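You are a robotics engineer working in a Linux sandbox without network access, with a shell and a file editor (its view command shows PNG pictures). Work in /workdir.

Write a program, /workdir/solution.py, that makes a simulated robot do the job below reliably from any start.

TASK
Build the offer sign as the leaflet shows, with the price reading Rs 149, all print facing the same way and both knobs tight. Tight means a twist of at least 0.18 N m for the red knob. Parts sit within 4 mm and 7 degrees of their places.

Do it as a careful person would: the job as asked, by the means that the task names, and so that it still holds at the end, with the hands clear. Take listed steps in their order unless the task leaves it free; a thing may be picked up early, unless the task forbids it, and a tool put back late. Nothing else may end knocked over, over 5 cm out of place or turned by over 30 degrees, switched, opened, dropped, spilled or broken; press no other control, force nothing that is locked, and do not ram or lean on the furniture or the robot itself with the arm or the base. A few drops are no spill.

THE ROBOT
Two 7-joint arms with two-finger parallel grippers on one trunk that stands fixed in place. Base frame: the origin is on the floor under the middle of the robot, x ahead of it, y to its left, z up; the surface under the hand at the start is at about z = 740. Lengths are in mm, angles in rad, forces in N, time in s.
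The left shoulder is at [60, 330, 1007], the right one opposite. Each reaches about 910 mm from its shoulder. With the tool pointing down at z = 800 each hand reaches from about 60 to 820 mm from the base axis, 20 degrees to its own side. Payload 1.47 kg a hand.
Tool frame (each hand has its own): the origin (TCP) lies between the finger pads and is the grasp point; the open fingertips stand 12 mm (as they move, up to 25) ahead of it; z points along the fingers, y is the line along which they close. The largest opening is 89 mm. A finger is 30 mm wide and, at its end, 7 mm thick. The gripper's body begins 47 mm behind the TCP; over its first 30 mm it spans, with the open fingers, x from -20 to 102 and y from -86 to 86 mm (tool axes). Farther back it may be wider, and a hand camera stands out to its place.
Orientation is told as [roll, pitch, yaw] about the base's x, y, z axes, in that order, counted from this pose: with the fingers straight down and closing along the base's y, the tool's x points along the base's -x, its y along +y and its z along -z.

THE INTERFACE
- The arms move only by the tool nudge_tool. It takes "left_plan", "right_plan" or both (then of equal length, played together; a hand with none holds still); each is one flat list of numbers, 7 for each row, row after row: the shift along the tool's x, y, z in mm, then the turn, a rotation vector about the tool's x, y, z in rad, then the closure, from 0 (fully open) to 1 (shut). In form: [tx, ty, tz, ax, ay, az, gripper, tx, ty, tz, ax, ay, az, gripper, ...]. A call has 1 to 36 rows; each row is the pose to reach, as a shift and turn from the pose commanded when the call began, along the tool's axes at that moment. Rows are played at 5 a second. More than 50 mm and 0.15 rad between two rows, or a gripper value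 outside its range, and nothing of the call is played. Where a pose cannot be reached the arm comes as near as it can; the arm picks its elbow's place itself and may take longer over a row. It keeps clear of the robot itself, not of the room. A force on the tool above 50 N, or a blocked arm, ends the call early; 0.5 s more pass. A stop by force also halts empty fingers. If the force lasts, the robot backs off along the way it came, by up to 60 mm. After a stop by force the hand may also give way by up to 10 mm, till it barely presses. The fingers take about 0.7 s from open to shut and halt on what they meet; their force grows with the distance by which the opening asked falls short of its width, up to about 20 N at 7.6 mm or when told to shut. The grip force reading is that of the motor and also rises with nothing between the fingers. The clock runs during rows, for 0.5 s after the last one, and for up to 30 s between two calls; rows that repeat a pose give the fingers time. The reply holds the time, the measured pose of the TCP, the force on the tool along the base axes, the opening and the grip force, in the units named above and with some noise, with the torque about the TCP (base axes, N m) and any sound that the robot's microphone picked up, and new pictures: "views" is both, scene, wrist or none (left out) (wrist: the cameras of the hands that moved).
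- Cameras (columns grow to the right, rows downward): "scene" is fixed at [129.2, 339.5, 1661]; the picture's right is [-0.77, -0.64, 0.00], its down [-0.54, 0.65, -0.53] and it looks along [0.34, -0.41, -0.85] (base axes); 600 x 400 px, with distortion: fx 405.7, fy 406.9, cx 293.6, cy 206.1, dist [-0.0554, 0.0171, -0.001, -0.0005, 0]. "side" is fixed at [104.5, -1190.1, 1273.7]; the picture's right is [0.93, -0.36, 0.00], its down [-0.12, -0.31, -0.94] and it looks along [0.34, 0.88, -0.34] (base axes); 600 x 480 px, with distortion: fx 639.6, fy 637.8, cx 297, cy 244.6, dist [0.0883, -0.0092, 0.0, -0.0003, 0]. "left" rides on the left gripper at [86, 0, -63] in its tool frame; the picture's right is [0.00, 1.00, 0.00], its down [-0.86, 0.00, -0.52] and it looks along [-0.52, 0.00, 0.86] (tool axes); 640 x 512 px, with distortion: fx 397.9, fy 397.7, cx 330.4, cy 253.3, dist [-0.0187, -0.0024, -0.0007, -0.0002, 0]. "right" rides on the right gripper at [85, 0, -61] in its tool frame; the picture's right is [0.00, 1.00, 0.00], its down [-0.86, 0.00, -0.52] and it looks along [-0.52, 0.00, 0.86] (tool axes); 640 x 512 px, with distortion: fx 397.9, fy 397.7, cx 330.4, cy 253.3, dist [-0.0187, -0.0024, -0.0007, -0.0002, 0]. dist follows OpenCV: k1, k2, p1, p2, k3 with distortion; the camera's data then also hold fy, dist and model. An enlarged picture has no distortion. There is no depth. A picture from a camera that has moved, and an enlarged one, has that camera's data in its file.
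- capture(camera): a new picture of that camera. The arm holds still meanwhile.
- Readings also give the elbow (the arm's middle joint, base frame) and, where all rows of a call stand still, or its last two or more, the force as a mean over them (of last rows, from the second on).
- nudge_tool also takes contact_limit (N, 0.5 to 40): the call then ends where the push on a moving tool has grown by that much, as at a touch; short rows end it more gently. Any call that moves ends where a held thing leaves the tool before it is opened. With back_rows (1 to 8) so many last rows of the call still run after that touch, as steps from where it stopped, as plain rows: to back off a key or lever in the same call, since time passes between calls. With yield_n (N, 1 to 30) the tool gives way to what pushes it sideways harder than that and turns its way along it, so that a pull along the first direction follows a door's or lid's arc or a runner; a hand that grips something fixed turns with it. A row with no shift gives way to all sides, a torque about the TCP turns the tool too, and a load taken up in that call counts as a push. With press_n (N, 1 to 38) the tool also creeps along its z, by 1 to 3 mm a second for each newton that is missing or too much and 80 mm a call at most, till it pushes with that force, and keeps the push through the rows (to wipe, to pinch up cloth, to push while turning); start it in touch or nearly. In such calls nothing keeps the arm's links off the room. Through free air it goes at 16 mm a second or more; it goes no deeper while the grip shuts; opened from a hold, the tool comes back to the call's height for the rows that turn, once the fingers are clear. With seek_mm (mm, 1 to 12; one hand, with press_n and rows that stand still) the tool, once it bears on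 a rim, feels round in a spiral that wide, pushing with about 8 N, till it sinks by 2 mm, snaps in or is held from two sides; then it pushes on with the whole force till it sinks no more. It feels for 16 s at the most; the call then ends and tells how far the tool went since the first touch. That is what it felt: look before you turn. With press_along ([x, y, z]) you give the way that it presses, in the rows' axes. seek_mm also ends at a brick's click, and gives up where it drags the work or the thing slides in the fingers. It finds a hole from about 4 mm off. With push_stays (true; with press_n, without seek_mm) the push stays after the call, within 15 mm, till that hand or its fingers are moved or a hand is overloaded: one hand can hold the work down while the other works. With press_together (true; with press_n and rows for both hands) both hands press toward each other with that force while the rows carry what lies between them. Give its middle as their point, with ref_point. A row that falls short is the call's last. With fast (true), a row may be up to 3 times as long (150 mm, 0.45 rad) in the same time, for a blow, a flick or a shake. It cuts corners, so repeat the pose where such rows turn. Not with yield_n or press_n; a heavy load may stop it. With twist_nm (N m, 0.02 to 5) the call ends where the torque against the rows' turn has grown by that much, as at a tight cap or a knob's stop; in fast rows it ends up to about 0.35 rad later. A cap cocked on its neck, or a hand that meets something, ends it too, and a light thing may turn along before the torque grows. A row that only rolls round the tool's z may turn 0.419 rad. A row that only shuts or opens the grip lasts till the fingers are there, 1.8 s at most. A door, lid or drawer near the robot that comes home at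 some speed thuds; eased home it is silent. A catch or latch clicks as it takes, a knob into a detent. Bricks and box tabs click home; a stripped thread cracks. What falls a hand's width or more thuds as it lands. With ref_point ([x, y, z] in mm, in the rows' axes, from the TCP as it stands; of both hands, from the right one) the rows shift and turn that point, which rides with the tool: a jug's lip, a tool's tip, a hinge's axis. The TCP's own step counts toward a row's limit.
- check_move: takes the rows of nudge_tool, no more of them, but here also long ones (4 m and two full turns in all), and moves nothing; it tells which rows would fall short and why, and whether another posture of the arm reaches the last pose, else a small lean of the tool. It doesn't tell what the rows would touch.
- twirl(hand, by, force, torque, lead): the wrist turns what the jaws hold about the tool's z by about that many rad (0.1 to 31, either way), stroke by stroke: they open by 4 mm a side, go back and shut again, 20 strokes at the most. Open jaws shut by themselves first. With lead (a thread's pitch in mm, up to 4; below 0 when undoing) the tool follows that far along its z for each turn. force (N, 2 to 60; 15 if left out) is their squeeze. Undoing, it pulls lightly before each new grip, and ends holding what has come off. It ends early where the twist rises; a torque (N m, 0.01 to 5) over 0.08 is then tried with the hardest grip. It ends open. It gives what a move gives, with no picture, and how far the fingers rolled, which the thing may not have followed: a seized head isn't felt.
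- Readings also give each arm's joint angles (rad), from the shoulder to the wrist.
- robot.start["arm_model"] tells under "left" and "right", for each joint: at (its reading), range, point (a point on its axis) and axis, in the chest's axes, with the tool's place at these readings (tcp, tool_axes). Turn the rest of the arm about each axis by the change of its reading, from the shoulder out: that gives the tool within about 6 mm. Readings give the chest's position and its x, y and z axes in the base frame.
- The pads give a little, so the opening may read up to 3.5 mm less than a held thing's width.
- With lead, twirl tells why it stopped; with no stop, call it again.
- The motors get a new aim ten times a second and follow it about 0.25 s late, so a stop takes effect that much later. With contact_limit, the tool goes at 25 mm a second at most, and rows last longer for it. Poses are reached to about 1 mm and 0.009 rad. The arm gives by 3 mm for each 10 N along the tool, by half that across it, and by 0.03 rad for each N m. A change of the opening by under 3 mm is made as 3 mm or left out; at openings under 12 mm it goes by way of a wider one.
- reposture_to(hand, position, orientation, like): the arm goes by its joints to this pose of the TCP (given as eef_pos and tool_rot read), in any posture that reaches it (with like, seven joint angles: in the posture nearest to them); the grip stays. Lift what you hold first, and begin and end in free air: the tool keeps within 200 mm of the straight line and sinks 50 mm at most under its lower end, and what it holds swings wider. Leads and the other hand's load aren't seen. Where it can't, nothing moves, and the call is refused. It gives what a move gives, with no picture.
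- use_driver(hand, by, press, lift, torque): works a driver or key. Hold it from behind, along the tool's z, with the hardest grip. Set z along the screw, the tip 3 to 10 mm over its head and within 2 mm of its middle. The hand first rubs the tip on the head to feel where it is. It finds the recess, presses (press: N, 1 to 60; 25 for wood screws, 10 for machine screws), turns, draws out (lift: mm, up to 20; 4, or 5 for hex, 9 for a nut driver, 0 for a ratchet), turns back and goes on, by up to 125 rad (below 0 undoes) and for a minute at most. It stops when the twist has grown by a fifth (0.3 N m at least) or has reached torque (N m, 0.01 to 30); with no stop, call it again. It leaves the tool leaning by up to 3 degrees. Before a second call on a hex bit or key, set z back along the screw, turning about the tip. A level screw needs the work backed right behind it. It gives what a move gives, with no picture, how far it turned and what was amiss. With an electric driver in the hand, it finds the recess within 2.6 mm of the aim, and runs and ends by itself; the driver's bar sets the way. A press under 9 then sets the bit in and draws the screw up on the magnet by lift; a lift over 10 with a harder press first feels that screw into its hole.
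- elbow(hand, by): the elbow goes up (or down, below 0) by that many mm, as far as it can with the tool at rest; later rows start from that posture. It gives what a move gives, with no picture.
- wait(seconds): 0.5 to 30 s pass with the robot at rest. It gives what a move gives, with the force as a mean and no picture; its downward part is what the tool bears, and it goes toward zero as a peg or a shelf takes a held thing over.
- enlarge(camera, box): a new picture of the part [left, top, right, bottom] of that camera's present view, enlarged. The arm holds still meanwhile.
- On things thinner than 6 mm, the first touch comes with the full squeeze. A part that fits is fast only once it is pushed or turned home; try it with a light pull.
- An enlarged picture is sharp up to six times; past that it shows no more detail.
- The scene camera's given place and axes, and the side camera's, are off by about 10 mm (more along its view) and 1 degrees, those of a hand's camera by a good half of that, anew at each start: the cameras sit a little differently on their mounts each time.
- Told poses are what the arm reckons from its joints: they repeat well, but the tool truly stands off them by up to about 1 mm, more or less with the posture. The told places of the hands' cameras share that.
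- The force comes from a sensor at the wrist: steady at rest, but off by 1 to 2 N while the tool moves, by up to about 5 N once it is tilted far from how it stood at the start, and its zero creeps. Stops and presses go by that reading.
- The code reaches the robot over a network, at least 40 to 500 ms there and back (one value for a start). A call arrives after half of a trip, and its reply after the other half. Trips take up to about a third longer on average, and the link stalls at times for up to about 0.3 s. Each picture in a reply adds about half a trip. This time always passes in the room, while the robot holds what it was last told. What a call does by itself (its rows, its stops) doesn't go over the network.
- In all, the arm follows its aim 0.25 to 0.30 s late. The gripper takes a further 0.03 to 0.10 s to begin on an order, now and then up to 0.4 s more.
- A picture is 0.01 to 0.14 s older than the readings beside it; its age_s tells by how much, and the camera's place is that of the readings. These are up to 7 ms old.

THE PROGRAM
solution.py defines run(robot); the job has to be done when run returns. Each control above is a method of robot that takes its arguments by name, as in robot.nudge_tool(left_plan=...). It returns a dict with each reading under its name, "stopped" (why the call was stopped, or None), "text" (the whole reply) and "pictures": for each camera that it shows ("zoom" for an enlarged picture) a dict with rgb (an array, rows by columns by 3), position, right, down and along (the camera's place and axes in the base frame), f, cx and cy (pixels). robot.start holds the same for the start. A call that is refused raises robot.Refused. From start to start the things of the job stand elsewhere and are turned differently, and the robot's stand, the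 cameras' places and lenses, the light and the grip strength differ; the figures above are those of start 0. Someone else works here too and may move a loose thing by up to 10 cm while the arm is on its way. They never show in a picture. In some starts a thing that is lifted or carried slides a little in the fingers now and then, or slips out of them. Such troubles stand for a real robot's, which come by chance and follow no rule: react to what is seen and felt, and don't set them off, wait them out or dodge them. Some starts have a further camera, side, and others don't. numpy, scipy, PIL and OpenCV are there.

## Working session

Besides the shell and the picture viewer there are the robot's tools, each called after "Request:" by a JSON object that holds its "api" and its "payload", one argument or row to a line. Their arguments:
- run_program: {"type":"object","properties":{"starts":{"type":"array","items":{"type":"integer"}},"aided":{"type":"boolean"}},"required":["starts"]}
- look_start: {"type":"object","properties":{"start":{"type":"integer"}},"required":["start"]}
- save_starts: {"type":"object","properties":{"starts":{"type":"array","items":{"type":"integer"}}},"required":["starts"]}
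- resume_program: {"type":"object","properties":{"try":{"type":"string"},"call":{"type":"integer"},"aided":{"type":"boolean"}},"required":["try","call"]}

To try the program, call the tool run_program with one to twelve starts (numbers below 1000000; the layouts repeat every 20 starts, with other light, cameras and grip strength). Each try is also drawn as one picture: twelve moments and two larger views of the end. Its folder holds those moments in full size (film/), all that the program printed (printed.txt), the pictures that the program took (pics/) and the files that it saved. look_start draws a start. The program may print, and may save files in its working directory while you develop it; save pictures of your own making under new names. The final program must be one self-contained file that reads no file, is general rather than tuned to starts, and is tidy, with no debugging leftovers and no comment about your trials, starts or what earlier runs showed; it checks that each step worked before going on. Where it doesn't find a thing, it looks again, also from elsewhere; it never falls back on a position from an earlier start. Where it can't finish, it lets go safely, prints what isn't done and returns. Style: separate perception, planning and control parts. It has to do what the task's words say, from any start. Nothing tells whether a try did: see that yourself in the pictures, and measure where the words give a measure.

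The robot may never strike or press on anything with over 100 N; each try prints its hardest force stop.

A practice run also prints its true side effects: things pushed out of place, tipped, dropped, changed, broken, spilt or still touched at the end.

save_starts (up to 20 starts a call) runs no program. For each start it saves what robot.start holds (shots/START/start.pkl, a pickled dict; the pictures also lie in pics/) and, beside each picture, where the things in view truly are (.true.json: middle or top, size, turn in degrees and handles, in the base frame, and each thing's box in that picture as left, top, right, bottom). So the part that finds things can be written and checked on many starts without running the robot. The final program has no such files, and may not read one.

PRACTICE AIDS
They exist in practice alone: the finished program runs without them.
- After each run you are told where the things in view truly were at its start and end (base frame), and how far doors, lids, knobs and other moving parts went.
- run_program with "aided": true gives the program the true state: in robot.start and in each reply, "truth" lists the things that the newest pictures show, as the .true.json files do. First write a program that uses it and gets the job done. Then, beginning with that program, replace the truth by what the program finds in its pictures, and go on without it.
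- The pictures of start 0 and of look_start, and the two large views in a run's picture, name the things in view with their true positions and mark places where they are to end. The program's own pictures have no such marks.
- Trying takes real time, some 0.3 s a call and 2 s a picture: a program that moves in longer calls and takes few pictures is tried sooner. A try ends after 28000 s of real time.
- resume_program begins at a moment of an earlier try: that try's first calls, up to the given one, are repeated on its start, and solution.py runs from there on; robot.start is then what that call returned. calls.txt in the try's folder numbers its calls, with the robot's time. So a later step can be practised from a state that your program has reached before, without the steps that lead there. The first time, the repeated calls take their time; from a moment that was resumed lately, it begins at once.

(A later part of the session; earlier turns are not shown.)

```bash
cd /workdir && cat src/g_job.py
```

```text
from f_control import *

# =============================================================================
# Control: the job
# =============================================================================

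# The leaflet's steps: the part, what it is fitted to, and where.
STEPS = [
    *(("post", "foot", (x, 0, PLATE_TOP)) for x in (-SPAN, SPAN)),
    ("price rail", "foot", (0, 0, COLLAR_TOP)),
    *((text, "price rail", (x, 0, 6)) for text, x in POCKETS.items()),
    ("top rail", "foot", (0, 0, SHOULDER)),
    *(("knob", "top rail", (x, 0, STUD_TOP - SHOULDER - 4.8)) for x in (-SPAN, SPAN)),
    ("poster", "top rail", (0, 0, RAIL_TOP - SHOULDER)),
]
# Where to try a part on its hole, in units of the hole's capture.
PECKS = [np.zeros(3)] + [radius * turn(EZ, angle) @ EY for radius, angles in (
    (1, (0, 180, 60, 240, 120, 300)), (1.9, (90, 270, 30, 210, 150, 330, 0, 180))) for angle in angles]


class Unfinished(Exception):
    """The job can't go on."""


# Besides plain setbacks, pictures that show nothing of use can upset the sums.
TROUBLES = Setback, ValueError, LookupError, cv2.error


class Job:
    """Builds the sign, with one arm at work and the other out of the way."""

    def __init__(self, robot):
        readings = dict(robot.start)
        self.arms = {hand: Arm(robot, hand, readings) for hand in ("left", "right")}
        self.arm = self.arms["left"]
        self.scene = Scene()
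        self.spurned, self.pulled = [], []

    # ----- arms

    def park(self, arm):
        """Takes a hand aside; one that holds something stays over the table."""
        place = (470, 300 * arm.side, 1120) if arm.load else (330, 480 * arm.side, 1080)
        arm.travel(pose(place, tool_axes(90 * arm.side)), self.scene.obstacles())
        if arm.contortion > 0.6:
            arm.unwind()

    def use(self, arm):
        """Makes an arm the working one. An arm whose joints are winding toward their ends starts afresh."""
        if arm is not self.arm or arm.contortion > 1.5:
            self.park(self.arm)
        self.arm = arm

    def nearer_arm(self, place):
        return self.arms["left" if place[1] > 0 else "right"]

    def back_off(self, by=STANDOFF):
        self.arm.shift_to(self.arm.reach.eased(standoff(self.arm.aim, by)), 25)

    # ----- looking

    def look_at(self, target, yaw, elevation, distance_to, leeway=75):
        """A list of the one view that comes nearest to the wish; empty if there is no place to look from."""
        arm, obstacles = self.arm, self.scene.obstacles()
        T = viewpoint(arm.reach, np.array(target, float), yaw, elevation, distance_to, obstacles, arm.cargo, leeway)
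        if T is None:
            return []
        arm.travel(T, obstacles, OPEN)
        return [arm.look()]

    def look_round(self, target, distance_to, elevation=62, aside=60):
        """Views of a place from both sides."""
        bearing = heading(target - self.arm.reach.shoulder)
        yaws = bearing + np.array([aside, -aside] if self.arm.twist < 180 else [-aside, aside])
        return [view for yaw in yaws for view in self.look_at(target, yaw, elevation, distance_to, 30)]

    def sweep(self, ahead):
        """Views of the whole table from both hands."""
        views = []
        for arm in sorted(self.arms.values(), key=lambda arm: arm is not self.arm):
            self.use(arm)
            own = []
            for aside, yaw, distance_to in ((140, 15, 500), (320, 50, 440), (300, 305, 440)):
                own += self.look_at((ahead, aside * arm.side, TABLE), yaw * arm.side, 62, distance_to)
            if arm.camera.table_colour is None:
                introduce(arm.camera, own)
            views += own
        return views

    def survey(self):
        """Finds the foot, calibrates both cameras on it, and finds the parts."""
        scene, views = self.scene, []
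        for arm in self.arms.values():
            arm.raise_elbow()
        self.park(self.arms["right"])
        for ahead in (590, 470, 700, 590):
            views = views[-12:] + self.sweep(ahead)
            sightings = agreeing([sighting for view in views[-6:] for sighting in foot_sightings(view)])
            if not sightings:
                continue
            scene.foot = Body("foot", level(max(sightings, key=lambda sighting: sighting[1].support)[1].pose))
            scene.table = Table(views, scene.foot)
            for arm in sorted(self.arms.values(), key=lambda arm: arm is not self.arm):
                self.use(arm)
                close = [view for yaw, elevation in ((275, 70), (20, 55), (75, 75))
                         for view in self.look_at(scene.foot.middle, yaw * arm.side, elevation, 320)]
                own = [sighting for sighting in sightings if sighting[0].camera is arm.camera]
                own += [found for view in close for found in foot_sightings(view)]
                taken = [view for view in views + close if view.camera is arm.camera]
                foot = calibrate(arm.camera, agreeing(own), taken)
                if foot is None:
                    break
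                scene.foot.pose, views = foot, views + close
            else:
                scene.table = Table(views, scene.foot)
                scene.take_stock(views)
                return
        raise Unfinished("the foot isn't to be found")

    def find_sign(self):
        """Measures the foot anew, wherever it has got to."""
        scene = self.scene
        for distance_to in (330, 440, 520):
            views = self.look_round(scene.foot.middle, distance_to)
            if views and scene.follow_sign(views, 6):
                return
            sightings = agreeing([sighting for view in views for sighting in foot_sightings(view)])
            if sightings:
                scene.move_sign(level(sightings[-1][1].pose))
        raise Unfinished("the foot isn't to be found")

    def search(self, place, kind, rounds=3):
        """Takes stock round a place, and from more sides for as long as a part of the kind is missing."""
        views = []
        self.use(self.nearer_arm(place))
        for way in ((400, 62, 60), (370, 70, 125), (350, 55, 90))[:rounds]:
            views += self.look_round(np.array([*place[:2], TABLE + 20]), *way)
            if len(views) > 1:
                self.scene.take_stock(views)
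                if self.scene.missing(kind) < 1:
                    break

    def read(self, part):
        """Looks at a block or the price rail until its front is known."""
        scene, views = self.scene, list(part.views)
        self.use(self.nearer_arm(part.middle))
        bearing = heading(part.middle - self.arm.reach.shoulder)
        if part.pose[:3, 1] @ (turn(EZ, bearing) @ EX - 2 * EZ) < 0:
            part.pose = part.pose @ HALF_TURN
        prints = scene.study(part, views)
        for aside in (0, 20, -20):
            inward = part.pose[:3, 1]
            if part.read or inward[2] > 0.6:
                break
            yaw = heading(inward) + aside if inward[2] > -0.6 else bearing + 60 * self.arm.side + 3 * aside
            fresh = self.look_at(part.middle, yaw, 45 if inward[2] > -0.6 else 65, 280, 45)
            views += fresh
            prints = scene.study(part, views)
            if prints == [None, None] and not part.read:
                part.pose = part.pose @ HALF_TURN
            for other in scene.loose:
                if fresh and other.kind == "block" and not other.read and other is not part:
                    scene.study(other, other.views + fresh)
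        if not part.read and prints != [None, ""] and part.pose[2, 2] > -0.5:
            scene.loose.remove(part)
        part.read = True

    def find(self, kind):
        """Loose parts of a kind, or else blocks that may be it; looks further afield until there is one."""
        scene = self.scene
        places = [scene.foot.middle + (0, aside, 0) for aside in (-280, 280, 0)]
        places += [(x, y) for x in (450, 700) for y in (-130, -400, 130, 400)]
        for place in [None, *places]:
            if place is not None:
                self.search(place, kind, 2)
            for part in sorted(scene.loose, key=lambda part: part.middle[0]):
                if family(part.kind) == family(kind) and not part.read and all(
                        other.kind != kind or not other.read for other in scene.loose):
                    self.read(part)
            for wanted in (kind, family(kind)):
                parts = [part for part in scene.loose if part.kind == wanted and part.read]
                if parts:
                    return parts
        raise Unfinished(f"the {kind} isn't to be found")

    def lose(self, part):
        """Looks for a part that isn't where it was thought to be."""
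        if part in self.scene.loose:
            self.scene.loose.remove(part)
        self.search(part.middle, part.kind)

    # ----- drawing things near

    def draw_foot_near(self):
        """Slides the foot over the table until both hands reach both of its sockets."""
        scene, reaches = self.scene, {hand: arm.reach for hand, arm in self.arms.items()}
        for _ in range(4):
            if workable(scene.foot.pose, reaches.values(), scene.table.clutter, 682):
                return
            plan = plan_drag(scene.foot.pose, reaches, scene.room(scene.foot), scene.obstacles(scene.foot),
                             scene.table.clutter)
            if plan is None:
                return
            hand, grasp, poses = plan
            self.use(self.arms[hand])
            arm = self.arm
            arm.travel(standoff(poses[0] @ grasp.tool), scene.obstacles(), grasp.opening)
            if scene.follow_sign([arm.look()]) and gap(scene.foot.pose, poses[0])[0] < 8:
                tools = [scene.foot.pose @ inverse(poses[0]) @ T @ grasp.tool for T in poses]
                arm.shift_to(standoff(tools[0]))
                if not arm.line(tools[0], contact_limit=6):
                    arm.set_fingers(0)
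                    if abs(arm.opening - grasp.width) < 4:
                        arm.play(tools[1:], contact_limit=22)
                        scene.move_sign(level(arm.tool @ inverse(grasp.tool)))
                    arm.set_fingers(grasp.opening)
                self.back_off()
            self.find_sign()

    def draw_tray_near(self, part):
        """Pulls the tray of a part that lies too far off a little nearer, once at most; tells whether it tried."""
        scene, arm = self.scene, self.nearer_arm(part.middle)
        tray, far = scene.table.tray_under(part), np.linalg.norm((part.middle - arm.reach.shoulder)[:2]) > 690
        plan = far and tray and tray not in self.pulled and plan_pull(arm.reach, tray, scene.obstacles(tray))
        if not plan:
            return False
        tool, shift = plan
        self.use(arm)
        arm.travel(standoff(tool), scene.obstacles(), 36)
        if not arm.line(tool, contact_limit=5):
            arm.set_fingers(0)
            if not arm.empty:
                self.pulled.append(tray)
                arm.line(shifted(tool, shift), 10, contact_limit=10)
                scene.move_tray(tray, difference(arm.tool, tool)[:3] * (1, 1, 0))
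            arm.set_fingers(36)
        self.back_off()
        return True

    def slide_out(self, part):
        """Slides a part that has come to lie too far off, or hemmed in, toward where it can be grasped."""
        self.use(self.nearer_arm(part.middle))
        arm, scene, views = self.arm, self.scene, self.look_round(part.middle, 320)
        if views and scene.follow_part(part, views) and part.support > 0.6 and not scene.table.tray_under(part):
            plan = plan_slide(arm.reach, part, scene.table, scene.obstacles(part))
            if plan:
                tool, shift = plan
                arm.travel(standoff(tool), scene.obstacles(), 0)
                if not arm.line(tool, contact_limit=3) or gap(arm.tool, tool)[0] < 8:
                    arm.line(shifted(arm.aim, shift), 10, contact_limit=10)
                self.back_off()

    # ----- picking and setting down

    def line_up(self, part, grasp):
        """Brings the open fingers over a part, looks at it from there, and returns the pose in which to grasp it."""
        arm, scene = self.arm, self.scene
        views = [view for view in part.views if view.camera is arm.camera][-3:]
        if part.kind == "poster":
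            # The hand sees it edge-on, and wouldn't notice if its tray had moved along it.
            views = self.look_at(part.middle, heading(part.pose[:3, 1]), 50, 280, 60)
        for _ in range(3):
            expected = grasp_pose(part, grasp)
            if len(views) < 2:
                views = views + self.look_at(part.middle, attitude(expected)[1] + 70, 55, 260, 135)
            arm.travel(standoff(expected), scene.obstacles(), grasp.opening)
            if not scene.follow_part(part, views + [arm.look()]):
                self.lose(part)
                raise Setback(f"the {part.kind} has moved")
            views, tool = part.views[:-1], grasp_pose(part, grasp)
            if np.all(np.less(gap(tool, expected), (5, 5))):
                break
        arm.play([*between(arm.aim, standoff(tool)), standoff(tool)])
        return tool

    def pick(self, part, grasp):
        """Grasps and lifts a part. A grasp that fails stays on the list of those not to be tried again."""
        arm, scene = self.arm, self.scene
        self.spurned.append(grasp_pose(part, grasp))
        tool = self.spurned[-1] = self.line_up(part, grasp)
        rest = arm.wrench()
        if arm.line(tool, contact_limit=6) and gap(arm.tool, tool)[0] > 4:
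            raise Setback(f"the fingers met something at the {part.kind}")
        if (arm.wrench() - rest)[2] > 2:
            arm.shift_to(raised(arm.tool, 0.5))
        arm.set_fingers(0)
        if arm.empty or not 0.6 * grasp.width - 3 < arm.opening < 1.2 * grasp.width + 3:
            arm.set_fingers(grasp.opening)
            self.back_off()
            self.lose(part)
            raise Setback(f"the fingers didn't close on the {part.kind}")
        scene.loose.remove(part)
        grip = inverse(arm.tool) @ tool @ inverse(grasp.held)
        arm.hold(part, shifted(grip, (inverse(grasp.held)[1, 3] - grip[1, 3]) * EY), grasp.opening)
        low, obstacles = arm.aim, scene.obstacles()
        arm.shift_to(raised(low, 18), 4)
        if (rest - arm.wrench())[2] > (0.95 if part.kind == "poster" else 1.7):
            arm.line(low, 4, contact_limit=8)
            arm.let_go()
            scene.loose.append(part)
            raise Setback(f"the {part.kind} doesn't come free")
        self.spurned.pop()
        lifts = [height for height in range(34, 140, 15)
                 if clearance(raised(low, height), arm.opening, obstacles, arm.cargo) > 6]
        arm.shift_to(raised(low, min(lifts, default=34)), 15)
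        self.check_grip(arm.look())

    def check_grip(self, view):
        """Updates how the held part sits in the fingers. The poster shows edge-on only."""
< truncated lines 310-321 >
...each, part, grasp, goal, scene.room(), obstacles)
        if T is None:
            raise Unfinished(f"there is no room for the {part.kind}")
        arm.travel(raised(T, 45) @ grasp.held, obstacles)
        self.check_grip(arm.look())
        arm.shift_to(raised(T, 12 if arm.firm else 45) @ inverse(arm.grip))
        arm.line(T @ inverse(arm.grip), 4, contact_limit=4)
        arm.let_go(arm.opening + SLACK)
        arm.shift_to(standoff(arm.aim, 20), 5)
        self.back_off(40)
        scene.loose.append(part)
        part.pose, part.read = settled(part, part.pose), part.kind != "block"
        self.use(arm)
        views = self.look_round(part.middle, 280)
        if not (views and scene.follow_part(part, views) and part.support > 0.62
                and rests(part, scene.bodies(part), scene.table)):
            self.lose(part)

    def take_anyhow(self, part):
        """Picks up a part that can't be fitted from where it lies."""
        obstacles, options = self.scene.obstacles(part), []
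        for arm in self.arms.values():
            for cost, grasp in pick_options(arm.reach, part, self.untried(part, passing_grasps(part)), obstacles):
                rotation, drop = righted(part, grasp)
                options.append((cost - 12 * rotation[2, 2] + 0.3 * drop, arm, grasp))
        if not options:
            self.spurned.clear()
            self.slide_out(part)
            self.lose(part)
            raise Setback(f"the {part.kind} can't be grasped")
        _, arm, grasp = min(options, key=lambda option: option[0])
        self.use(arm)
        self.pick(part, grasp)

    def untried(self, part, grasps):
        return [grasp for grasp in grasps if grasp and not any(
            np.all(np.less(gap(grasp_pose(part, grasp), T), (8, 10))) for T in self.spurned)]

    # ----- fitting

    def sight(self, host):
        """Measures the sign and the held part from where the hand is, and tells whether the sign shows."""
        view, scene = self.arm.look(), self.scene
        self.check_grip(view)
        if not scene.follow_sign([view]):
            return False
        if host is not scene.foot:
            result = follow(host, [view], scene.bodies(), host.centred, (1.0, 1.0, 0.2), (0.2, 0.1, 0.5), 2.5)
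            if result.support > 0.45:
                host.pose = result.pose
        return True

    def missed_ends(self, push, host):
        """Which ends of the held part stand on something. For a rail, the point at which the push acts tells."""
        point = self.arm.tool[:3, 3] + 1000 * np.cross(EZ, push[3:]) / max(push[2], 1)
        along = (point - self.arm.load.middle) @ host.pose[:3, 0]
        return (along < 45, along > -45) if "rail" in self.arm.load.kind else (True, True)

    def square_up(self, goal):
        """Stands the poster on the ledge beside its slot; that levels it, and tells how far it has slid."""
        arm, ledge, clear = self.arm, goal @ pose((0, 9, 0)), HANDLING["poster"].clear
        above = raised(ledge, clear) @ inverse(arm.grip)
        arm.shift_to(raised(arm.aim, above[2, 3] - arm.aim[2, 3]))
        arm.shift_to(above)
        if arm.line(raised(above, -clear - 12), 4, contact_limit=6):
            arm.grip = inverse(arm.tool) @ raised(arm.load.pose, ledge[2, 3] - arm.load.bottom)
        arm.shift_to(raised(ledge, clear) @ inverse(arm.grip))

    def insert(self, host, seat):
        """Tries the held part on its hole, seats it and lets go; tells whether it went in.

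        Each end of the part that misses is tried at the next of the pecks.
        """
        arm, way = self.arm, HANDLING[self.arm.load.kind]
        tries = [0, 0]

        def tool_at(height):
            first, second = (PECKS[count] * way.capture for count in tries)
            nudge = pose((first + second) / 2, turn(EZ, np.degrees((second[1] - first[1]) / (2 * SPAN))))
            return raised(host.pose @ nudge @ seat, height) @ inverse(arm.grip)

        self.use(arm)
        arm.travel(tool_at(way.clear), self.scene.obstacles())
        if not self.sight(host):
            self.find_sign()
            arm.travel(tool_at(way.clear), self.scene.obstacles())
            self.sight(host)
        if way.clear > way.entry + 20:
            arm.shift_to(tool_at(way.clear))
            if arm.line(tool_at(way.entry + 10), contact_limit=5):
                if arm.load.kind != "poster":
                    return False
                self.square_up(host.pose @ seat)
            self.sight(host)
        while arm.firm and max(tries) < len(PECKS):
            arm.shift_to(tool_at(way.entry + 6))
            rest = arm.wrench()
            blocked = arm.line(tool_at(way.entry - 4.2), 4, contact_limit=22)
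            push, slide = arm.wrench() - rest, arm.tool[2, 3] - tool_at(way.entry)[2, 3]
            if slide > 2.5:
                arm.grip = inverse(arm.tool) @ raised(arm.load.pose, -slide)
            elif not blocked and push[2] < 1.8 and np.linalg.norm(push[3:]) < 0.2:
                if way.entry > 5:
                    arm.line(tool_at(0.3), 10, contact_limit=8)
                if arm.tool[2, 3] < tool_at(way.home)[2, 3]:
                    if way.skew:
                        arm.line(arm.aim @ arm.grip @ pose(rotation=turn(EZ, way.skew)) @ inverse(arm.grip))
                    arm.let_go()
                    return True
                push = np.r_[EZ, 0, 0, 0]
            missed = self.missed_ends(push, host)
            arm.line(raised(arm.aim, tool_at(way.entry + 10)[2, 3] - arm.aim[2, 3]), 10)
            tries = np.add(tries, missed)
            if arm.load.kind == "poster":
                self.square_up(host.pose @ seat)
            self.sight(host)
        return False

    def confirm(self, part):
        """Checks from two sides that a part sits where it should; if not, it no longer counts as fitted."""
        arm, scene, way = self.arm, self.scene, HANDLING[part.kind]
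        self.back_off(max(STANDOFF, way.clear if part.kind == "price rail" else 0))
        views, yaw = [arm.look()], attitude(arm.aim)[1] + (70 if arm.twist < 180 else -70)
        self.use(arm)
        views += self.look_at(part.middle, yaw, 52, 260, 135)
        scene.follow_sign(views)
        result = follow(part, views, scene.bodies(), part.centred, 1.5, (1.5, 1, 1) if "rail" in part.kind else 2)
        seen = Body(part.kind, result.pose, part.shape)
        if result.support > 0.4 and np.linalg.norm(seen.middle - part.middle) < 4 and lean(seen.pose) < 6:
            if "rail" in part.kind:
                part.pose = level(seen.pose, part.pose[2, 3])
            return True
        scene.fitted.remove(part)
        if result.support > 0.55:
            part.pose, part.views = result.pose, views
            scene.loose.append(part)
        else:
            self.lose(part)
        raise Setback(f"the {part.kind} isn't seated")

    def tighten(self, knob, rail):
        """Runs a knob down in quick strokes, and draws it tight in small steps."""
        obstacles = self.scene.obstacles(knob, rail)
        plans = [(*plan_strokes(arm.reach, knob, rail, obstacles), arm) for arm in self.arms.values()]
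        _, tool_at, arm = min(plans, key=lambda plan: plan[0] + 2 * (plan[2] is not self.arm))
        self.use(arm)

        def arc(end):
            start = wrap(heading(arm.aim[:3, 1]) - heading(tool_at(0)[:3, 1]))
            return [tool_at(angle) for angle in np.linspace(start, end, int(abs(end - start) / 8.2) + 2)[1:]]

        def torque():
            push = arm.wrench() - rest
            return push[5] + np.cross(arm.tool[:3, 3] - knob.middle, push[:3])[2] / 1000

        def take_hold():
            rows = [arm.aim, *arc(STROKE), tool_at(STROKE), tool_at(STROKE)]
            arm.play(rows, [1 - 34 / OPEN] * (len(rows) - 1) + [1.0])
            if not 22 < arm.opening < 31:
                raise Setback("the knob isn't between the fingers")

        def draw_tight():
            peak = 0
            for angle in np.arange(STROKE - 3, -STROKE - 1, -3):
                arm.play([tool_at(angle)])
                now = torque()
                peak = max(peak, now)
                if now > 0.27 or peak > 0.2 and now < peak - 0.03:
                    break
            return peak

        arm.travel(raised(tool_at(0), 30), self.scene.obstacles(), 38)
        if arm.line(tool_at(0), contact_limit=6):
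            raise Setback("the fingers met something at the knob")
        rest, snug, peaks = arm.wrench(), False, [0]
        for _ in range(45):
            take_hold()
            if snug:
                peaks.append(draw_tight())
                snug = peaks[-1] > 0.09
            else:
                snug = arm.play(arc(-STROKE), twist_nm=0.12) or torque() > 0.09
            if peaks[-1] > 0.27 or sum(peak > 0.2 for peak in peaks) > 1 or sum(peak > 0.15 for peak in peaks) > 3:
                break
        arm.set_fingers(36)
        self.back_off()
        if max(peaks) < 0.19:
            raise Setback("the knob doesn't tighten")
        knob.pose = pose((*knob.pose[:2, 3], TABLE + RAIL_TOP), knob.pose[:3, :3])

    def recover(self):
        """Gets the working hand clear after a setback."""
        arm = self.arm
        arm.call("wait", seconds=1)
        if not arm.load:
            arm.set_fingers(max(arm.opening, min(arm.opening + 12, 50)))
        with suppress(Setback):
            self.back_off(35)

    def trace_slip(self, goal):
        """Opens the fingers from which a part has slipped, and looks for it. Over its seat, it may have dropped in."""
        part = self.arm.load
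        self.arm.let_go()
        if np.linalg.norm((part.pose - goal)[:2, 3]) < 8:
            part.pose = goal
            self.scene.fitted.append(part)
        else:
            self.lose(part)

    def lacking(self):
        """Looks the sign over from both sides; returns the parts that have left it, or None if it doesn't show."""
        views = self.look_round(self.scene.foot.middle + 90 * EZ, 340, 42)
        if views and self.scene.follow_sign(views):
            return [part for part in self.scene.fitted if self.scene.is_lacking(part, views)]
        self.find_sign()
        return None

    def check_price(self):
        """Puts back any block that has been knocked out."""
        for part in self.lacking() or []:
            if part.kind in POCKETS:
                self.scene.fitted.remove(part)
        for step in STEPS:
            if step[0] in POCKETS and all(part.kind != step[0] for part in self.scene.fitted):
                self.persist(self.install, *step)

    def fetch(self, kind, goal):
        """Picks up a part of a kind, if possible so that it can be seated at the goal."""
        parts, plans = self.find(kind), []
        for part, arm in itertools.product(parts, self.arms.values()):
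            if part.kind == kind:
                cost, grasp = plan_fitting(arm.reach, part, self.untried(part, fitting_grasps(part)), goal,
                                           self.scene.obstacles(part))
                plans.append((cost + 0.5 * (arm is not self.nearer_arm(part.middle)), arm, part, grasp))
        _, arm, part, grasp = min(plans, key=lambda plan: plan[0], default=[None] * 4)
        if grasp:
            self.use(arm)
            self.pick(part, grasp)
        elif not self.draw_tray_near(parts[0]):
            self.take_anyhow(parts[0])

    def install(self, kind, host_kind, place):
        """One attempt at one of the leaflet's steps, from wherever the last attempt ended."""
        scene, seat = self.scene, pose(place)
        host = next(body for body in [scene.foot, *scene.fitted] if body.kind == host_kind)
        if self.arm.load and self.arm.empty:
            self.trace_slip(host.pose @ seat)
        for part in scene.fitted:
            if part.kind == kind and gap(part.pose, host.pose @ seat)[0] < 20:
                return self.confirm(part)
        if not self.arm.load:
            if kind == "top rail":
                self.check_price()
            self.fetch(kind, host.pose @ seat)
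        part = self.arm.load
        if not part:
            return False
        cost, yaw = plan_seating(self.arm.reach, part, self.arm.grasp, host.pose @ seat, scene.obstacles())
        if part.kind == kind and cost < np.inf and self.arm.firm:
            if self.insert(host, seat @ pose(rotation=turn(EZ, yaw))):
                part.pose = host.pose @ seat
                scene.fitted.append(part)
                return self.confirm(part)
            self.back_off(HANDLING[kind].clear)
        if kind != "poster":
            self.set_down(host.pose @ seat)
        return False

    def tighten_last(self):
        self.tighten(self.scene.fitted[-1], next(body for body in self.scene.fitted if body.kind == "top rail"))

    def inspect(self):
        lacking = self.lacking()
        if lacking:
            raise Unfinished(f"the sign lacks the {' and the '.join(part.kind for part in lacking)}")
        return lacking is not None

    def withdraw(self):
        """Puts down whatever is held, and takes the hand away."""
        arm = self.arm
        if arm.empty:
            arm.load = None
        with suppress(*TROUBLES, Unfinished):
            if arm.load:
                self.recover()
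                self.set_down(self.scene.foot.pose)
        with suppress(*TROUBLES):
            if arm.load:
                arm.line(raised(arm.aim, TABLE - arm.load.bottom), contact_limit=4)
                arm.let_go()
                self.back_off()
        with suppress(*TROUBLES, Unfinished):
            self.persist(self.park, self.arm)

    def persist(self, action, *arguments):
        """Repeats an action until it says that it is done."""
        reason, setback = "nothing came of it", False
        for _ in range(14):
            try:
                if setback:
                    self.recover()
                setback = False
                if action(*arguments) is not False:
                    return
            except TROUBLES as trouble:
                reason, setback = str(trouble), True
        raise Unfinished(reason)

    def build(self):
        """Does the job, and returns a report."""
        tasks = [("find the parts", self.survey), ("draw the foot near", self.draw_foot_near)]
        for step in STEPS:
            tasks.append((f"fit the {step[0]}", self.install, *step))
            if step[0] == "knob":
                tasks.append(("tighten the knob", self.tighten_last))
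        tasks.append(("check the sign", self.inspect))
        report = "The sign is built."
        for number, (_, *action) in enumerate(tasks):
            try:
                self.persist(*action)
            except Unfinished as reason:
                report = f"Stopped, as {reason}. Not done: {', '.join(task[0] for task in tasks[number:])}."
                break
        self.withdraw()
        return report


def run(robot):
    print(Job(robot).build())
```

```bash
cd /workdir && sed -n 308,324p src/g_job.py; cat src/d_find.py
```

```text
    def check_grip(self, view):
        """Updates how the held part sits in the fingers. The poster shows edge-on only."""
        arm = self.arm
        if arm.empty:
            raise Setback(f"the {arm.load.kind} has slipped out")
        if arm.load.kind != "poster":
            follow_held(arm.load, view, self.scene.bodies(), arm.pads)
            arm.grip = inverse(arm.tool) @ arm.load.pose

    def set_down(self, goal):
        """Stands the held part on the bare table, as upright as it can, and if possible ready to go to its goal."""
        arm, scene, part = self.arm, self.scene, self.arm.load
        grasp, obstacles = arm.grasp, scene.obstacles()
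        T = plan_set_down(arm.reach, part, grasp, goal, scene.room(), obstacles)
        if T is None:
            raise Unfinished(f"there is no room for the {part.kind}")
        arm.travel(raised(T, 45) @ grasp.held, obstacles)
from c_vision import *

# =============================================================================
# Perception: the foot, and the cameras' places on the hands
# =============================================================================


def level(T, height=TABLE):
    """The upright pose at T's place and heading."""
    return pose((*T[:2, 3], height), turn(EZ, heading(T[:3, 0])))


def foot_sightings(view, others=()):
    """Fits of the foot to one picture, wherever it shows a yellow label on a dark plate."""
    dark, found = tone_slice([view], "dark", TABLE + PLATE_TOP), []
    for place, yaw in rectangles(tone_slice([view], "yellow", TABLE + PLATE_TOP), 131, 19, 0.25, 4):
        for angle in (yaw, yaw + 180):
            T = pose((*place, TABLE), turn(EZ, angle)) @ pose((0, -LABEL_Y, 0))
            plate = apply(T, np.mgrid[-100:101:20, -15:41:14, 0:1].reshape(3, -1).T)
            if map_values(dark, plate).mean() > 0.45:
                body = Body("foot", T)
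                result = fit(body, [view], spread(body.centred, (6, 6, 12), (1, 1, 3)), others)
                if result.support > 0.6 and abs(result.pose[2, 3] - TABLE) < 25 and lean(result.pose) < 4:
                    found.append((view, result))
    return found


def agreeing(sightings):
    """The best-supported group of sightings that put the foot in one place."""
    groups = [[other for other in sightings if np.all(np.less(gap(other[1].pose, one.pose), (32, 6)))]
              for _, one in sightings]
    return max(groups, key=lambda group: sum(result.support ** 4 for _, result in group), default=[])


def jaw_sightings(views):
    """A fit of the open fingers, which stay sharp in the mean of one camera's pictures; none if it is poor."""
    view = copy.copy(views[0])
    view.image, view.screens, view.tones = np.mean([other.image for other in views], axis=0), [], {}
    guesses = [Body("jaws", shifted(view.tool, by * view.pose[:3, 2])) for by in (0, -15, 15, -30, 30, -45, 45)]
    fits = [fit(guess, [view], spread(view.tool, 5, 0.5), rounds=(1.0, 0.6, 0.25)) for guess in guesses]
    best = max(fits, key=lambda result: result.shares[0] * (result.counts[0] > 15))
    return [(view, best)] if best.shares[0] > 0.85 else []


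def introduce(camera, views):
    """Learns from a camera's first pictures how it shows the table, and roughly where it sits on its hand."""
    camera.table_colour = table_colour(views)
    for view, jaws in jaw_sightings(views):
        camera.error = inverse(camera.mount) @ inverse(jaws.pose) @ view.pose


def calibrate(camera, sightings, views):
    """Works out how a camera really sits on its hand, from sightings of the foot and of its own fingers.

    Returns the foot's pose, or None if the views disagree.
    """
    def record(view, result):
        frame = spread(result.pose, 1, np.degrees(1))
        doubt = np.linalg.inv(frame.T @ result.information @ frame + np.diag([1e-3] * 3 + [100] * 3))
        doubt += np.diag([0.3] * 3 + [0.001] * 3) ** 2
        return view, inverse(view.pose) @ result.pose, np.linalg.cholesky(np.linalg.inv(doubt)).T

    def miss(x, anchor, view, seen, weight):
        return weight @ difference(inverse(anchor) @ view.told @ stepped(np.eye(4), x[:6]) @ seen, np.eye(4))

    def misfit(x):
        return np.concatenate([*(miss(x, stepped(guess, x[6:]), *entry) for entry in records),
                               *(miss(x, entry[0].tool, *entry) for entry in jaws),
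                               x / ([10, 10, 20] + [0.02] * 3 + [50, 50, 1, 0.002, 0.002, 0.2])])

    records, jaws = ([record(*sighting) for sighting in group] for group in (sightings, jaw_sightings(views)))
    start = np.r_[difference(camera.error, np.eye(4)), np.zeros(6)]
    while len(records) >= 3:
        guess = level(records[-1][0].told @ records[-1][1])
        x = least_squares(misfit, start, loss="soft_l1", f_scale=2, x_scale=([1] * 3 + [0.003] * 3) * 2).x
        misses = np.linalg.norm(misfit(x).reshape(-1, 6), axis=1)[:len(records)]
        if misses.max() < 6:
            camera.error = stepped(np.eye(4), x[:6])
            return level(stepped(guess, x[6:]))
        del records[misses.argmax()]
    return None


# =============================================================================
# Perception: finding loose parts
# =============================================================================

LONG_PARTS = "price rail", "top rail", "poster"
ROLLS = [turn(EX, angle) for angle in (0, 40, -40, 90, -90, 180)]
UPENDED = pose((0, 0, 76), turn(EY, 180))
FLAT = [turn(EZ, way) @ turn(EX, 90 - rise) for way in (90, -90) for rise in (0, 30)]
# For each kind: the tone, height, length and width of what shows from above, and the attitudes that show so.
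OUTLINES = {
    "price rail": [("red", 16, 226, 26, ROLLS)],
    "top rail": [("black", 16, 226, 26, ROLLS + [turn(EX, 116), turn(EX, -116)])],
    "knob": [("red", 16, 25, 25, [np.eye(3), turn(EX, 180)]),
             ("red", 22, 26, 14, [turn(EX, 90), turn(EX, -90)])],
    "block": [("white", 65, 38, 20, [np.eye(3), turn(EX, 180)]),
              ("white", 20, 58, 38, FLAT),
              ("white", 37, 58, 20, [turn(EY, angle) for angle in (90, -90, 45, -45)])],
    "post": [("white", 58, 20, 20, [turn(EZ, yaw) for yaw in (0, 30, 60)]),
             ("white", 14, 140, 12, [turn(EY, 93), turn(EY, -93)])],
    "poster": [("yellow", 45, 150, 14, [np.eye(3), turn(EZ, 180)])],
}


def resting(shape, rotation, place, floor):
    """The pose in which a shape with this attitude has its middle over the place and rests on the floor."""
    middle = rotation @ shape.middle
    return pose((*(place[:2] - middle[:2]), floor - (shape.corners @ rotation[2]).min()), rotation)


def best_views(body, views, others, count):
    """The views that show most of a body, and largest."""
    points, merits = apply(body.pose, body.shape.core), []
    for view in views:
        inside = view.project(points)[1] & (body.kind != "poster" or faces(view, body.pose))
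        share = (inside & ~view.hides(points, others, body)).mean() if inside.any() else 0
        merits.append((share > 0.3) * share ** 2 / np.linalg.norm(body.middle - view.pose[:3, 3]))
    return [views[k] for k in np.argsort(merits)[::-1][:count] if merits[k] > 0]


def overlaps(body, other):
    """Whether a body's core reaches into another. The poster is so thin that what leans on it may seem to cut it."""
    depth = -distance(apply(inverse(other.pose) @ body.pose, body.shape.core), other.shape.boxes)
    return depth > (4 if "poster" in (body.kind, other.kind) and body.kind != other.kind else 0)


def rests(body, others, table):
    """Whether a body is neither sunk into what is under it nor afloat over that; on its head it needs a flat floor."""
    spots = apply(body.pose, body.shape.skin)
    on_tray = map_values(table.raised, spots) > 0
    tops = [other.top - TABLE for other in others
            if other.bottom < body.bottom and map_values(footprint(other), spots).any()]
    highest = min(max([24 * on_tray.any(), *tops]), 9 if body.pose[2, 2] < -0.9 else np.inf)
    return (6 * (on_tray.all() and body.kind != "poster") - 4 < body.bottom - TABLE < highest + 6
            and not any(overlaps(body, other) for other in others if other.kind == "foot"))


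def best_guess(guesses, views, others, table):
    """Fits each guess roughly and the better ones closely, and returns the best that rests on something."""
    def merit(pair):
        return pair[0].evidence + 4 * pair[0].pose[2, 2]

    kind = guesses[0].kind
    views = max((best_views(guess, views, others, 4) for guess in guesses[:2]), key=len)
    if len(views) < 2:
        return None
    turns = np.array((12, 4, 4) if "rail" in kind else (3, 1, 5) if kind == "poster" else (10, 10, 10))
    for shifts, share, rounds, keep in ((5, 1, (1.0,), 3), (2, 0.4, (1.0, 0.35), 1)):
        fits = [(fit(guess, views, spread(guess.centred, shifts, share * turns), others, rounds), guess.shape)
                for guess in guesses]
        guesses = [Body(kind, result.pose, shape, views, result.support)
                   for result, shape in sorted(fits, key=merit, reverse=True)]
        guesses = [guess for guess in guesses if guess.support > 0.3 and rests(guess, others, table)][:keep]
        if guesses and kind == "block":
            poses = [guesses[0].pose, guesses[0].pose @ UPENDED]
            guesses += [Body(kind, max(poses, key=lambda T: T[2, 2]), SHAPES[text]) for text in ("1", "Rs")]
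            guesses += [Body(kind, poses[1], guesses[0].shape)] * (keep > 1)
    if guesses and kind in LONG_PARTS:
        shunt(guesses[0], views, others)
    return guesses[0] if guesses else None


def detect(kind, views, others, table, floor):
    """All parts of a kind that the views show on a floor apart from the other bodies, the surest first."""
    found = []
    for tone, height, length, width, attitudes in OUTLINES[kind]:
        known, overhead = [*others, *sure(found)], [other for other in others if other.bottom > floor + height]
        plane = tone_slice(views, tone, floor + height, overhead, 1.5) * table.open
        for other in known:
            if other.bottom < floor + height < other.top + 12 and other.kind != "foot":
                plane *= 1 - cv2.dilate(footprint(other), disc(3))
        for place, yaw in rectangles(plane, length, width, 0.25, 10):
            guesses = [Body(kind, resting(SHAPES[kind], turn(EZ, yaw) @ attitude, place, floor + lift))
                       for attitude in attitudes
                       for lift in ((2, 14) if "rail" in kind and attitude[2, 2] == 1 else (5,))]
            found += filter(None, [best_guess(guesses, views, known, table)])
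    kept = []
    for body in sorted(found, key=lambda body: -body.support):
        if not any(overlaps(body, other) or overlaps(other, body) for other in [*others, *kept]):
            kept.append(body)
    return kept


def sure(bodies):
    return [body for body in bodies if body.support > 0.7]


# =============================================================================
# Perception: print
# =============================================================================


def face_picture(body, view, others, xs, y, zs):
    """A body's front as a view shows it, or None if it is hidden, far off or seen too obliquely."""
    x, z = np.meshgrid(xs, zs)
    points = apply(body.pose, np.stack([x, np.full(x.shape, y), z], axis=-1))
    eye = apply(inverse(body.pose), view.pose[:3, 3]) - (0, y, zs.mean())
    pixels, inside = view.project(points)
    if (-eye[1] / (eye @ eye) < 1 / 1000 or not inside.all()
            or view.hides(points[2:-2:3, 2:-2:3].reshape(-1, 3), others, body).mean() > 0.22):
        return None
    return sample(view.image, pixels)


def glyph(text):
    """A block's face at one pixel to the mm."""
    half = BLOCK_WIDTHS[text] // 2 - 2
    canvas = np.ones((53 * 4, (2 * half + 1) * 4), np.float32)
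    for stroke in STROKES[text]:
        cv2.polylines(canvas, [(np.array(stroke) + (half, -12)) * 4 + 2], False, 0, 14 if text == "Rs" else 21)
    return cv2.GaussianBlur(cv2.resize(canvas, None, fx=0.25, fy=0.25, interpolation=cv2.INTER_AREA), (0, 0), 1.2)


def likeness(face, text):
    matches = cv2.matchTemplate(face, glyph(text), cv2.TM_CCOEFF_NORMED)
    return matches[:, matches.shape[1] // 2 - 4:][:, :9].max()


def read_block(body, views, others):
    """What a block's front says: a text, "" if it is blank, or None if no view tells.

    A block whose print proves to stand on its head is turned over in the mind.
    """
    scores = []
    for view in views:
        face = face_picture(body, view, others, np.arange(-24.0, 25), -10, np.arange(9.0, 68))
        if face is not None:
            grey = np.ascontiguousarray(face[..., 1])
            ink = 1 - np.percentile(grey[15:50, 12:37], 6) / np.median(grey[15:50, 12:37].max(axis=0))
            scores.append([[(ink > 0.2) * likeness(picture, text) for picture in (grey, cv2.flip(grey, -1))]
                           for text in STROKES])
    if not scores:
        return None
    both_ways = np.array(max(scores, key=np.max))
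    best = both_ways.max(axis=1)
    second, first = np.argsort(best)[-2:]
    if best[first] > 0.68 and best[first] > best[second] + 0.04:
        if both_ways[first, 1] > both_ways[first, 0] + 0.06:
            body.pose = body.pose @ UPENDED
        return list(STROKES)[first]
    return "" if best[first] < 0.45 else None


def read_rail(body, views, others):
    """The rail's name if stars show on its front, "" if that is plain, or None if no view tells."""
    strengths = []
    for view in views:
        face = face_picture(body, view, others, np.arange(-75.0, 76), -13, np.arange(3.0, 13))
        if face is not None and np.median(tone_map(face, view.camera.table_colour, "red")) > 0.5:
            line = gaussian_filter1d(chroma(face)[0][2:-2].mean(axis=0), 2)
            strengths.append(np.median(line[STARS + 75] - (line[STARS + 63] + line[STARS + 87]) / 2))
    return None if not strengths else "price rail" if max(strengths) > 0.08 else ""


# =============================================================================
# Perception: the table and what else stands on it
# =============================================================================


def disc(radius):
    return cv2.getStructuringElement(cv2.MORPH_ELLIPSE, (2 * int(radius / CELL) + 1,) * 2)


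def footprint(body):
    """The map cells under a body."""
    mask = np.zeros(GRID.shape[:2], np.uint8)
    cells = (apply(body.pose, body.shape.corners)[:, :2] - GRID[0, 0]) / CELL + 0.5
    return cv2.fillConvexPoly(mask, cv2.convexHull(cells[:, ::-1].astype(np.int32)), 1)


def patches(mask, least):
    """The outlines of a mask's patches that cover at least so many square mm."""
    outlines = cv2.findContours(mask.astype(np.uint8), cv2.RETR_EXTERNAL, cv2.CHAIN_APPROX_SIMPLE)[0]
    return [outline for outline in outlines if cv2.contourArea(outline) * CELL ** 2 > least]


class Table:
    """Maps of the table: where it is bare, where parts may lie, its trays, and the clutter on it."""

    def __init__(self, views, foot):
        plain, wood = tone_slice(views, "table", TABLE), tone_slice(views, "wood", TABLE + 10)
        cores = patches(cv2.morphologyEx(np.uint8(plain > 0.25), cv2.MORPH_OPEN, disc(12)), 1e4)
        top = cv2.fillConvexPoly(np.zeros(plain.shape, np.uint8), cv2.convexHull(np.vstack(cores)), 1)
        self.bare = top & (cv2.dilate(footprint(foot), disc(8)) | (plain > 0.04))
        self.trays = []
        for outline in patches(cv2.morphologyEx(np.uint8(wood > 0.16), cv2.MORPH_OPEN, disc(3)) & top, 1.5e4):
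            (column, row), (length, width), angle = cv2.minAreaRect(outline)
            place = pose((*(GRID[0, 0] + CELL * np.array([row, column])), TABLE), turn(EZ, 90 - angle))
            self.trays.append(Body("tray", place, tray_shape(CELL * length, CELL * width)))
        self.raised = sum(map(footprint, self.trays), np.zeros_like(top))
        seen = sum(layer(view, view.clear(), TABLE) for view in views) > 0.5
        clutter = np.maximum.accumulate(top, axis=0) & seen & (self.bare + self.raised == 0)
        clutter = cv2.morphologyEx(cv2.morphologyEx(clutter, cv2.MORPH_CLOSE, disc(6)), cv2.MORPH_OPEN, disc(30))
        self.open = top & (cv2.dilate(clutter, disc(25)) == 0)
        clouds = []
        for height in np.arange(TABLE + 20, TABLE + 340, 20):
            clutter &= cv2.morphologyEx(np.uint8(tone_slice(views, "table", height) < 0.04), cv2.MORPH_CLOSE, disc(20))
            clouds.append(np.pad(GRID[::5, ::5][clutter[::5, ::5] > 0], ((0, 0), (0, 1)), constant_values=height))
        self.clutter = np.vstack(clouds)

    def tray_under(self, part):
        trays = (tray for tray in self.trays if map_values(cv2.dilate(footprint(tray), disc(15)), part.middle))
        return next(trays, None) if part.bottom > TABLE + 2.5 else None


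# =============================================================================
# Perception: what is known of the scene
# =============================================================================

# How many parts of each kind there are, and how well pictures must bear one out.
KIT = {"price rail": (1, 0.6), "top rail": (1, 0.6), "poster": (1, 0.6), "block": (6, 0.42), "post": (2, 0.55),
       "knob": (2, 0.55)}
# A part that has fallen may also lie on the foot, across other parts, or on top of the sign.
FLOORS = TABLE + np.array([0, 12, 26, 138, 164])


def family(kind):
    return "block" if kind in BLOCK_WIDTHS else kind


class Scene:
    """The table, the foot with the parts that are fitted to it, and the loose parts."""

    def __init__(self):
        self.table = self.foot = None
        self.fitted, self.loose = [], []
        self.counted = False

    def bodies(self, *apart_from):
        return [body for body in (self.foot, *self.fitted, *self.loose) if body and body not in apart_from]

    def obstacles(self, *apart_from):
        """Points of all that a hand has to keep off. Until the parts are found, a post may stand anywhere."""
        clouds = [] if self.counted else [lattice((200, -650, TABLE + 165), (900, 650, TABLE + 165), 25)]
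        if self.table:
            bodies = [body for body in self.table.trays + self.bodies() if body not in apart_from]
            clouds += [self.table.clutter] + [apply(body.pose, body.shape.skin) for body in bodies]
        return np.vstack(clouds)

    def room(self, *apart_from):
        """A map of the distance to the nearest thing or edge on the table."""
        taken = sum(map(footprint, self.bodies(*apart_from)), self.table.raised)
        return CELL * cv2.distanceTransform(self.table.bare & (taken == 0), cv2.DIST_L2, 5)

    def move_sign(self, foot):
        for body in self.fitted:
            body.pose = foot @ inverse(self.foot.pose) @ body.pose
        self.foot.pose = foot

    def move_tray(self, tray, shift):
        for body in [*(part for part in self.loose if self.table.tray_under(part) is tray), tray]:
            body.pose, body.views = shifted(body.pose, shift), []
        self.table.raised |= footprint(tray)

    def follow_sign(self, views, wider=4):
        """Updates the foot's pose from new views, and tells whether they show it."""
        result = follow(self.foot, views, self.bodies(), self.foot.centred, (2, 2, 0.3), (0.1, 0.1, 1), wider)
        if result.support > 0.5:
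            self.move_sign(level(result.pose))
        return result.support > 0.5

    def follow_part(self, part, views):
        """Updates a loose part's pose from views of which the last is new, and tells whether that shows it.

        If the older views disagree, the part is taken to have slid a little on what it lies on.
        """
        if part.kind in LONG_PARTS and len(views) > 1:
            shunt(part, views, self.bodies())
        result = follow(part, views, self.bodies(), part.centred, 1.5, (2, 1, 1) if "rail" in part.kind else 2, 3)
        if result.shares[-1] < 0.7:
            slid = follow(part, views[-1:], self.bodies(), pose(part.middle), (2, 2, 0.5), (0.5, 0.5, 2), 3)
            if slid.shares[0] > max(0.6, result.shares[-1] + 0.15):
                result, views = slid, views[-1:]
        telling = views if part.kind == "poster" else views[-1:]
        seen = result.shares[-1] > 0.45 and colour_match(part, result.pose, telling, self.bodies()) > 0.45
        if seen:
            part.pose, part.views, part.support = result.pose, views, result.support
        return seen

    def is_gone(self, part, views, least=2):
        """Whether at least so many views would show a part well, and don't."""
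        others = self.bodies()
        clear = best_views(part, views, others, 3)
        return len(clear) >= least and fit(part, clear, spread(part.centred, 1.5, 1.5), others, (1.0,)).support < 0.36

    def is_lacking(self, part, views):
        """Whether a fitted part has left its place. A block stands in the shade, but hides its red pocket."""
        if family(part.kind) != "block":
            return self.is_gone(part, views, 1)
        pocket = apply(part.pose, lattice((-12, -6, 11.5), (12, 6, 11.5), 3))
        reds = np.concatenate([view.tones_at("red", pocket, self.bodies(), part) for view in views])
        return reds.sum() > 0.6 * len(reds) + 5

    def missing(self, kind):
        return KIT[family(kind)][0] - sum(family(body.kind) == family(kind) for body in self.bodies())

    def take_stock(self, views):
        """Forgets the loose parts that the views show to be gone, and looks in them for the missing ones."""
        self.loose = [part for part in self.loose if not self.is_gone(part, views)]
        for floor, (kind, (_, least)) in itertools.product(FLOORS if self.counted else [TABLE], KIT.items()):
            if self.missing(kind) > 0:
                for part in detect(kind, views, self.bodies(), self.table, floor)[:self.missing(kind)]:
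                    if part.support > (least if floor == TABLE else 0.6):
                        part.read = kind not in ("block", "price rail")
                        self.loose.append(part)
        self.counted = True

    def study(self, part, views):
        """Tells from the views which side of a block or the price rail is its front, and what a block says.

        A part of which only the back shows is turned round in the mind, and stays unread.
        """
        others = self.bodies(part)
        if part.kind == "block":
            better = best_guess([part], views, others, self.table)
            if better:
                part.pose, part.shape, part.views = better.pose, better.shape, better.views
        sides = [Body(part.kind, part.pose @ way, part.shape) for way in (np.eye(4), HALF_TURN)]
        prints = [(read_block if part.kind == "block" else read_rail)(side, views, others) for side in sides]
        if prints[1] and not prints[0] or prints == ["", None]:
            sides, prints = sides[::-1], prints[::-1]
        part.pose = sides[0].pose
        if prints[0] and not prints[1]:
            part.kind, part.shape, part.read = prints[0], SHAPES[prints[0]], True
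            part.pose = fit(part, part.views, spread(part.centred, 1.5, 1.5), others, (1.0,)).pose
        return prints
```

```bash
cd /workdir && cat src/f_control.py; cat dev/t2.sh; cat dev/pics.py | head -30
```

```text
from e_plan import *

# =============================================================================
# Control: one arm
# =============================================================================


class Setback(Exception):
    """A step didn't go as planned."""


class Arm:
    """One arm with its gripper and camera, and the part that it holds."""

    def __init__(self, robot, hand, readings):
        self.robot, self.hand, self.readings = robot, hand, readings
        self.side = 1 if hand == "left" else -1
        shoulder = np.array(readings["arm_model"][hand]["point"][0]) @ np.array(readings["chest axes"])
        self.reach = Reach(readings["chest position"] + shoulder)
        self.camera = Camera(readings["pictures"][hand], self.tool)
        self.aim, self.closure = self.tool, 0.0
        self.load = self.grip = self.width = self.release = None

    def reading(self, name):
        return np.array(self.readings[f"{self.hand}_{name}"])

    @property
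    def tool(self):
        rotation = Rotation.from_euler("xyz", self.reading("tool_rot")).as_matrix()
        return pose(self.reading("eef_pos"), rotation @ TOOL_DOWN)

    @property
    def opening(self):
        return float(np.clip(self.reading("gripper_width"), 0, OPEN))

    @property
    def empty(self):
        return self.opening < 0.3

    @property
    def firm(self):
        """Whether the fingers still hold the part by the faces on which they closed."""
        return abs(self.opening - self.width) < 3

    @property
    def pads(self):
        """A frame between the pads, with y along their closing and z as nearly downward as can be."""
        tool = self.tool @ pose((0, 0, fingertip(self.opening) - 12))
        return pose(tool[:3, 3], np.c_[np.cross(tool[:3, 1], approach(tool)), tool[:3, 1], approach(tool)])

    @property
    def twist(self):
        return 180 + self.side * np.degrees(self.reading("joint angles")[6])

    @property
    def cargo(self):
        return self.load and (self.load.shape, self.grip)

    @property
    def grasp(self):
        return Grasp(inverse(self.grip), inverse(self.grip), self.opening, self.release)

    def call(self, control, **arguments):
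        try:
            reply = getattr(self.robot, control)(**arguments)
        except self.robot.Refused as refusal:
            raise Setback(f"{control} was refused: {refusal}") from refusal
        self.readings.update(reply)
        return reply

    def play(self, poses, closures=None, **options):
        """Plays poses as rows, and returns why the arm stopped early, or None."""
        closures = closures or [self.closure] * len(poses)
        for first in range(0, len(poses), 18):
            batch = list(zip(poses, closures))[first:first + 18]
            rows = [np.r_[difference(inverse(self.aim) @ T, np.eye(4)), closure] for T, closure in batch]
            reply = self.call("nudge_tool", **{f"{self.hand}_plan": np.ravel(rows).tolist()}, **options)
            self.aim, self.closure = batch[-1]
            short = "out of reach" in reply["text"] and np.any(np.greater(gap(self.tool, self.aim), (3, 1.5)))
            stopped = reply["stopped"] or ("out of reach" if short else None)
            if stopped:
                self.aim = self.tool
            if self.load:
                self.load.pose = self.tool @ self.grip
                if "left the tool" in (stopped or ""):
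                    raise Setback(f"the {self.load.kind} has slipped out")
            if stopped:
                return stopped
        return None

    def line(self, goal, step=ROW_SHIFT, **options):
        return self.play([*between(self.aim, goal, step), goal], **options)

    def glide(self, poses):
        """Plays poses through free air, and learns how the arm comes to rest off its aim."""
        stopped = self.play(poses)
        if stopped == "out of reach" and self.contortion > 1.5:
            self.work_free()
        if stopped:
            raise Setback(f"the {self.hand} arm stopped: {stopped}")
        self.aim = stepped(self.aim, 0.4 * difference(self.tool, self.aim))

    def shift_to(self, goal, step=ROW_SHIFT):
        self.glide([*between(self.aim, goal, step), goal])

    def travel(self, goal, obstacles, opening=None):
        """Goes to a pose by a clear route; empty fingers take the opening on the way."""
        if self.load or opening is None:
            opening = self.opening
        poses = route(self.reach, self.aim, self.twist, goal, max(opening, self.opening), obstacles, self.cargo)
        if poses is None:
            raise Setback(f"there is no clear way for the {self.hand} hand")
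        if not self.load:
            self.closure = 1 - opening / OPEN
        self.glide(poses or [goal])

    def set_fingers(self, opening):
        self.play([self.aim], [1 - opening / OPEN])

    def hold(self, part, grip, release):
        self.load, self.grip, self.width, self.release = part, grip, self.opening, release

    def let_go(self, opening=None):
        self.load = None
        self.set_fingers(opening or self.release)

    def wrench(self):
        """The mean force and torque on the resting tool."""
        self.call("wait", seconds=0.5)
        return np.r_[self.reading("wrist_force"), self.reading("wrist_torque")]

    def look(self):
        self.call("wait", seconds=0.5)
        picture = self.call("capture", camera=self.hand)["pictures"][self.hand]
        return View(picture, self.camera, self.tool, self.opening, self.load)

    def raise_elbow(self):
        self.call("elbow", hand=self.hand, by=150)
        self.aim = self.tool

    @property
    def plain_joints(self):
        """Roughly, the joint angles of the plain elbow-up posture at the present pose."""
        swing, roll = self.side * np.radians([-heading(self.reach.wrist(self.tool)), self.reach.twist(self.tool) - 180])
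        return np.array([swing, 0, 0, self.reading("joint angles")[3], 0, 1.4, np.clip(roll, -2.8, 2.8)])

    @property
    def contortion(self):
        return np.abs(self.reading("joint angles") - self.plain_joints)[[0, 2, 4]].max()

    def unwind(self):
        """Changes to the plain posture with the tool in place; by halves if the arm finds no way there at once."""
        for share in (0, 0.3, 0.5, 0.7, 0):
            like = (1 - share) * self.plain_joints + share * self.reading("joint angles")
            with suppress(Setback):
                self.call("reposture_to", hand=self.hand, position=self.reading("eef_pos").tolist(),
                          orientation=self.reading("tool_rot").tolist(), like=like.tolist())
                if self.contortion < 1:
                    break
        else:
            self.raise_elbow()
        self.aim = self.tool

    def work_free(self):
        """Brings an arm whose joints have wound up to their ends into the open, and unwinds it there."""
        for aside in (0, 0.6, -0.6):
            rise = TABLE + 230 - self.aim[2, 3]
            if rise > 30:
                self.line(shifted(self.aim, rise * (EZ + aside * self.reach.outward(self.aim))), contact_limit=8)
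        if self.aim[2, 3] > TABLE + 180:
            self.unwind()
        else:
            self.raise_elbow()
#!/bin/bash
# t2.sh run from to: condensed trace
awk -v a=$2 -v b=$3 '$1>=a && $1<=b' /workdir/runs/$1/trace.txt | grep -v "wrench\|park\|unwind\|recover\|search\|lose \|follow foot\|gone?\|set_fingers [1-9]" | sed -E "s/= take_stock.*((${4:-rail})@[^|]*).*/stock \1/" | sed -E 's/ +/ /g' | cut -c1-${5:-150}
"""pics.py run call,call,... [cols] [W]: montage of the recorded pictures taken at these call numbers (1-based as in the trace)"""
import sys,pickle,cv2; sys.path.insert(0,'/workdir/dev')
from mont import mont
start,log=pickle.load(open('/workdir/runs/%s/rec.pkl'%sys.argv[1],'rb'))
calls=[int(a) for a in sys.argv[2].split(',')]; ims=[]
for c in calls:
    while not log[c-1][2]['pictures']: c-=1
    ims.append(cv2.imdecode(list(log[c-1][2]['pictures'].values())[0]['rgb'],1))
W=int(sys.argv[4]) if len(sys.argv)>4 else 640
mont(ims,'/tmp/m.png',int(sys.argv[3]) if len(sys.argv)>3 else 2,W,W*4//5,labels=calls)
```

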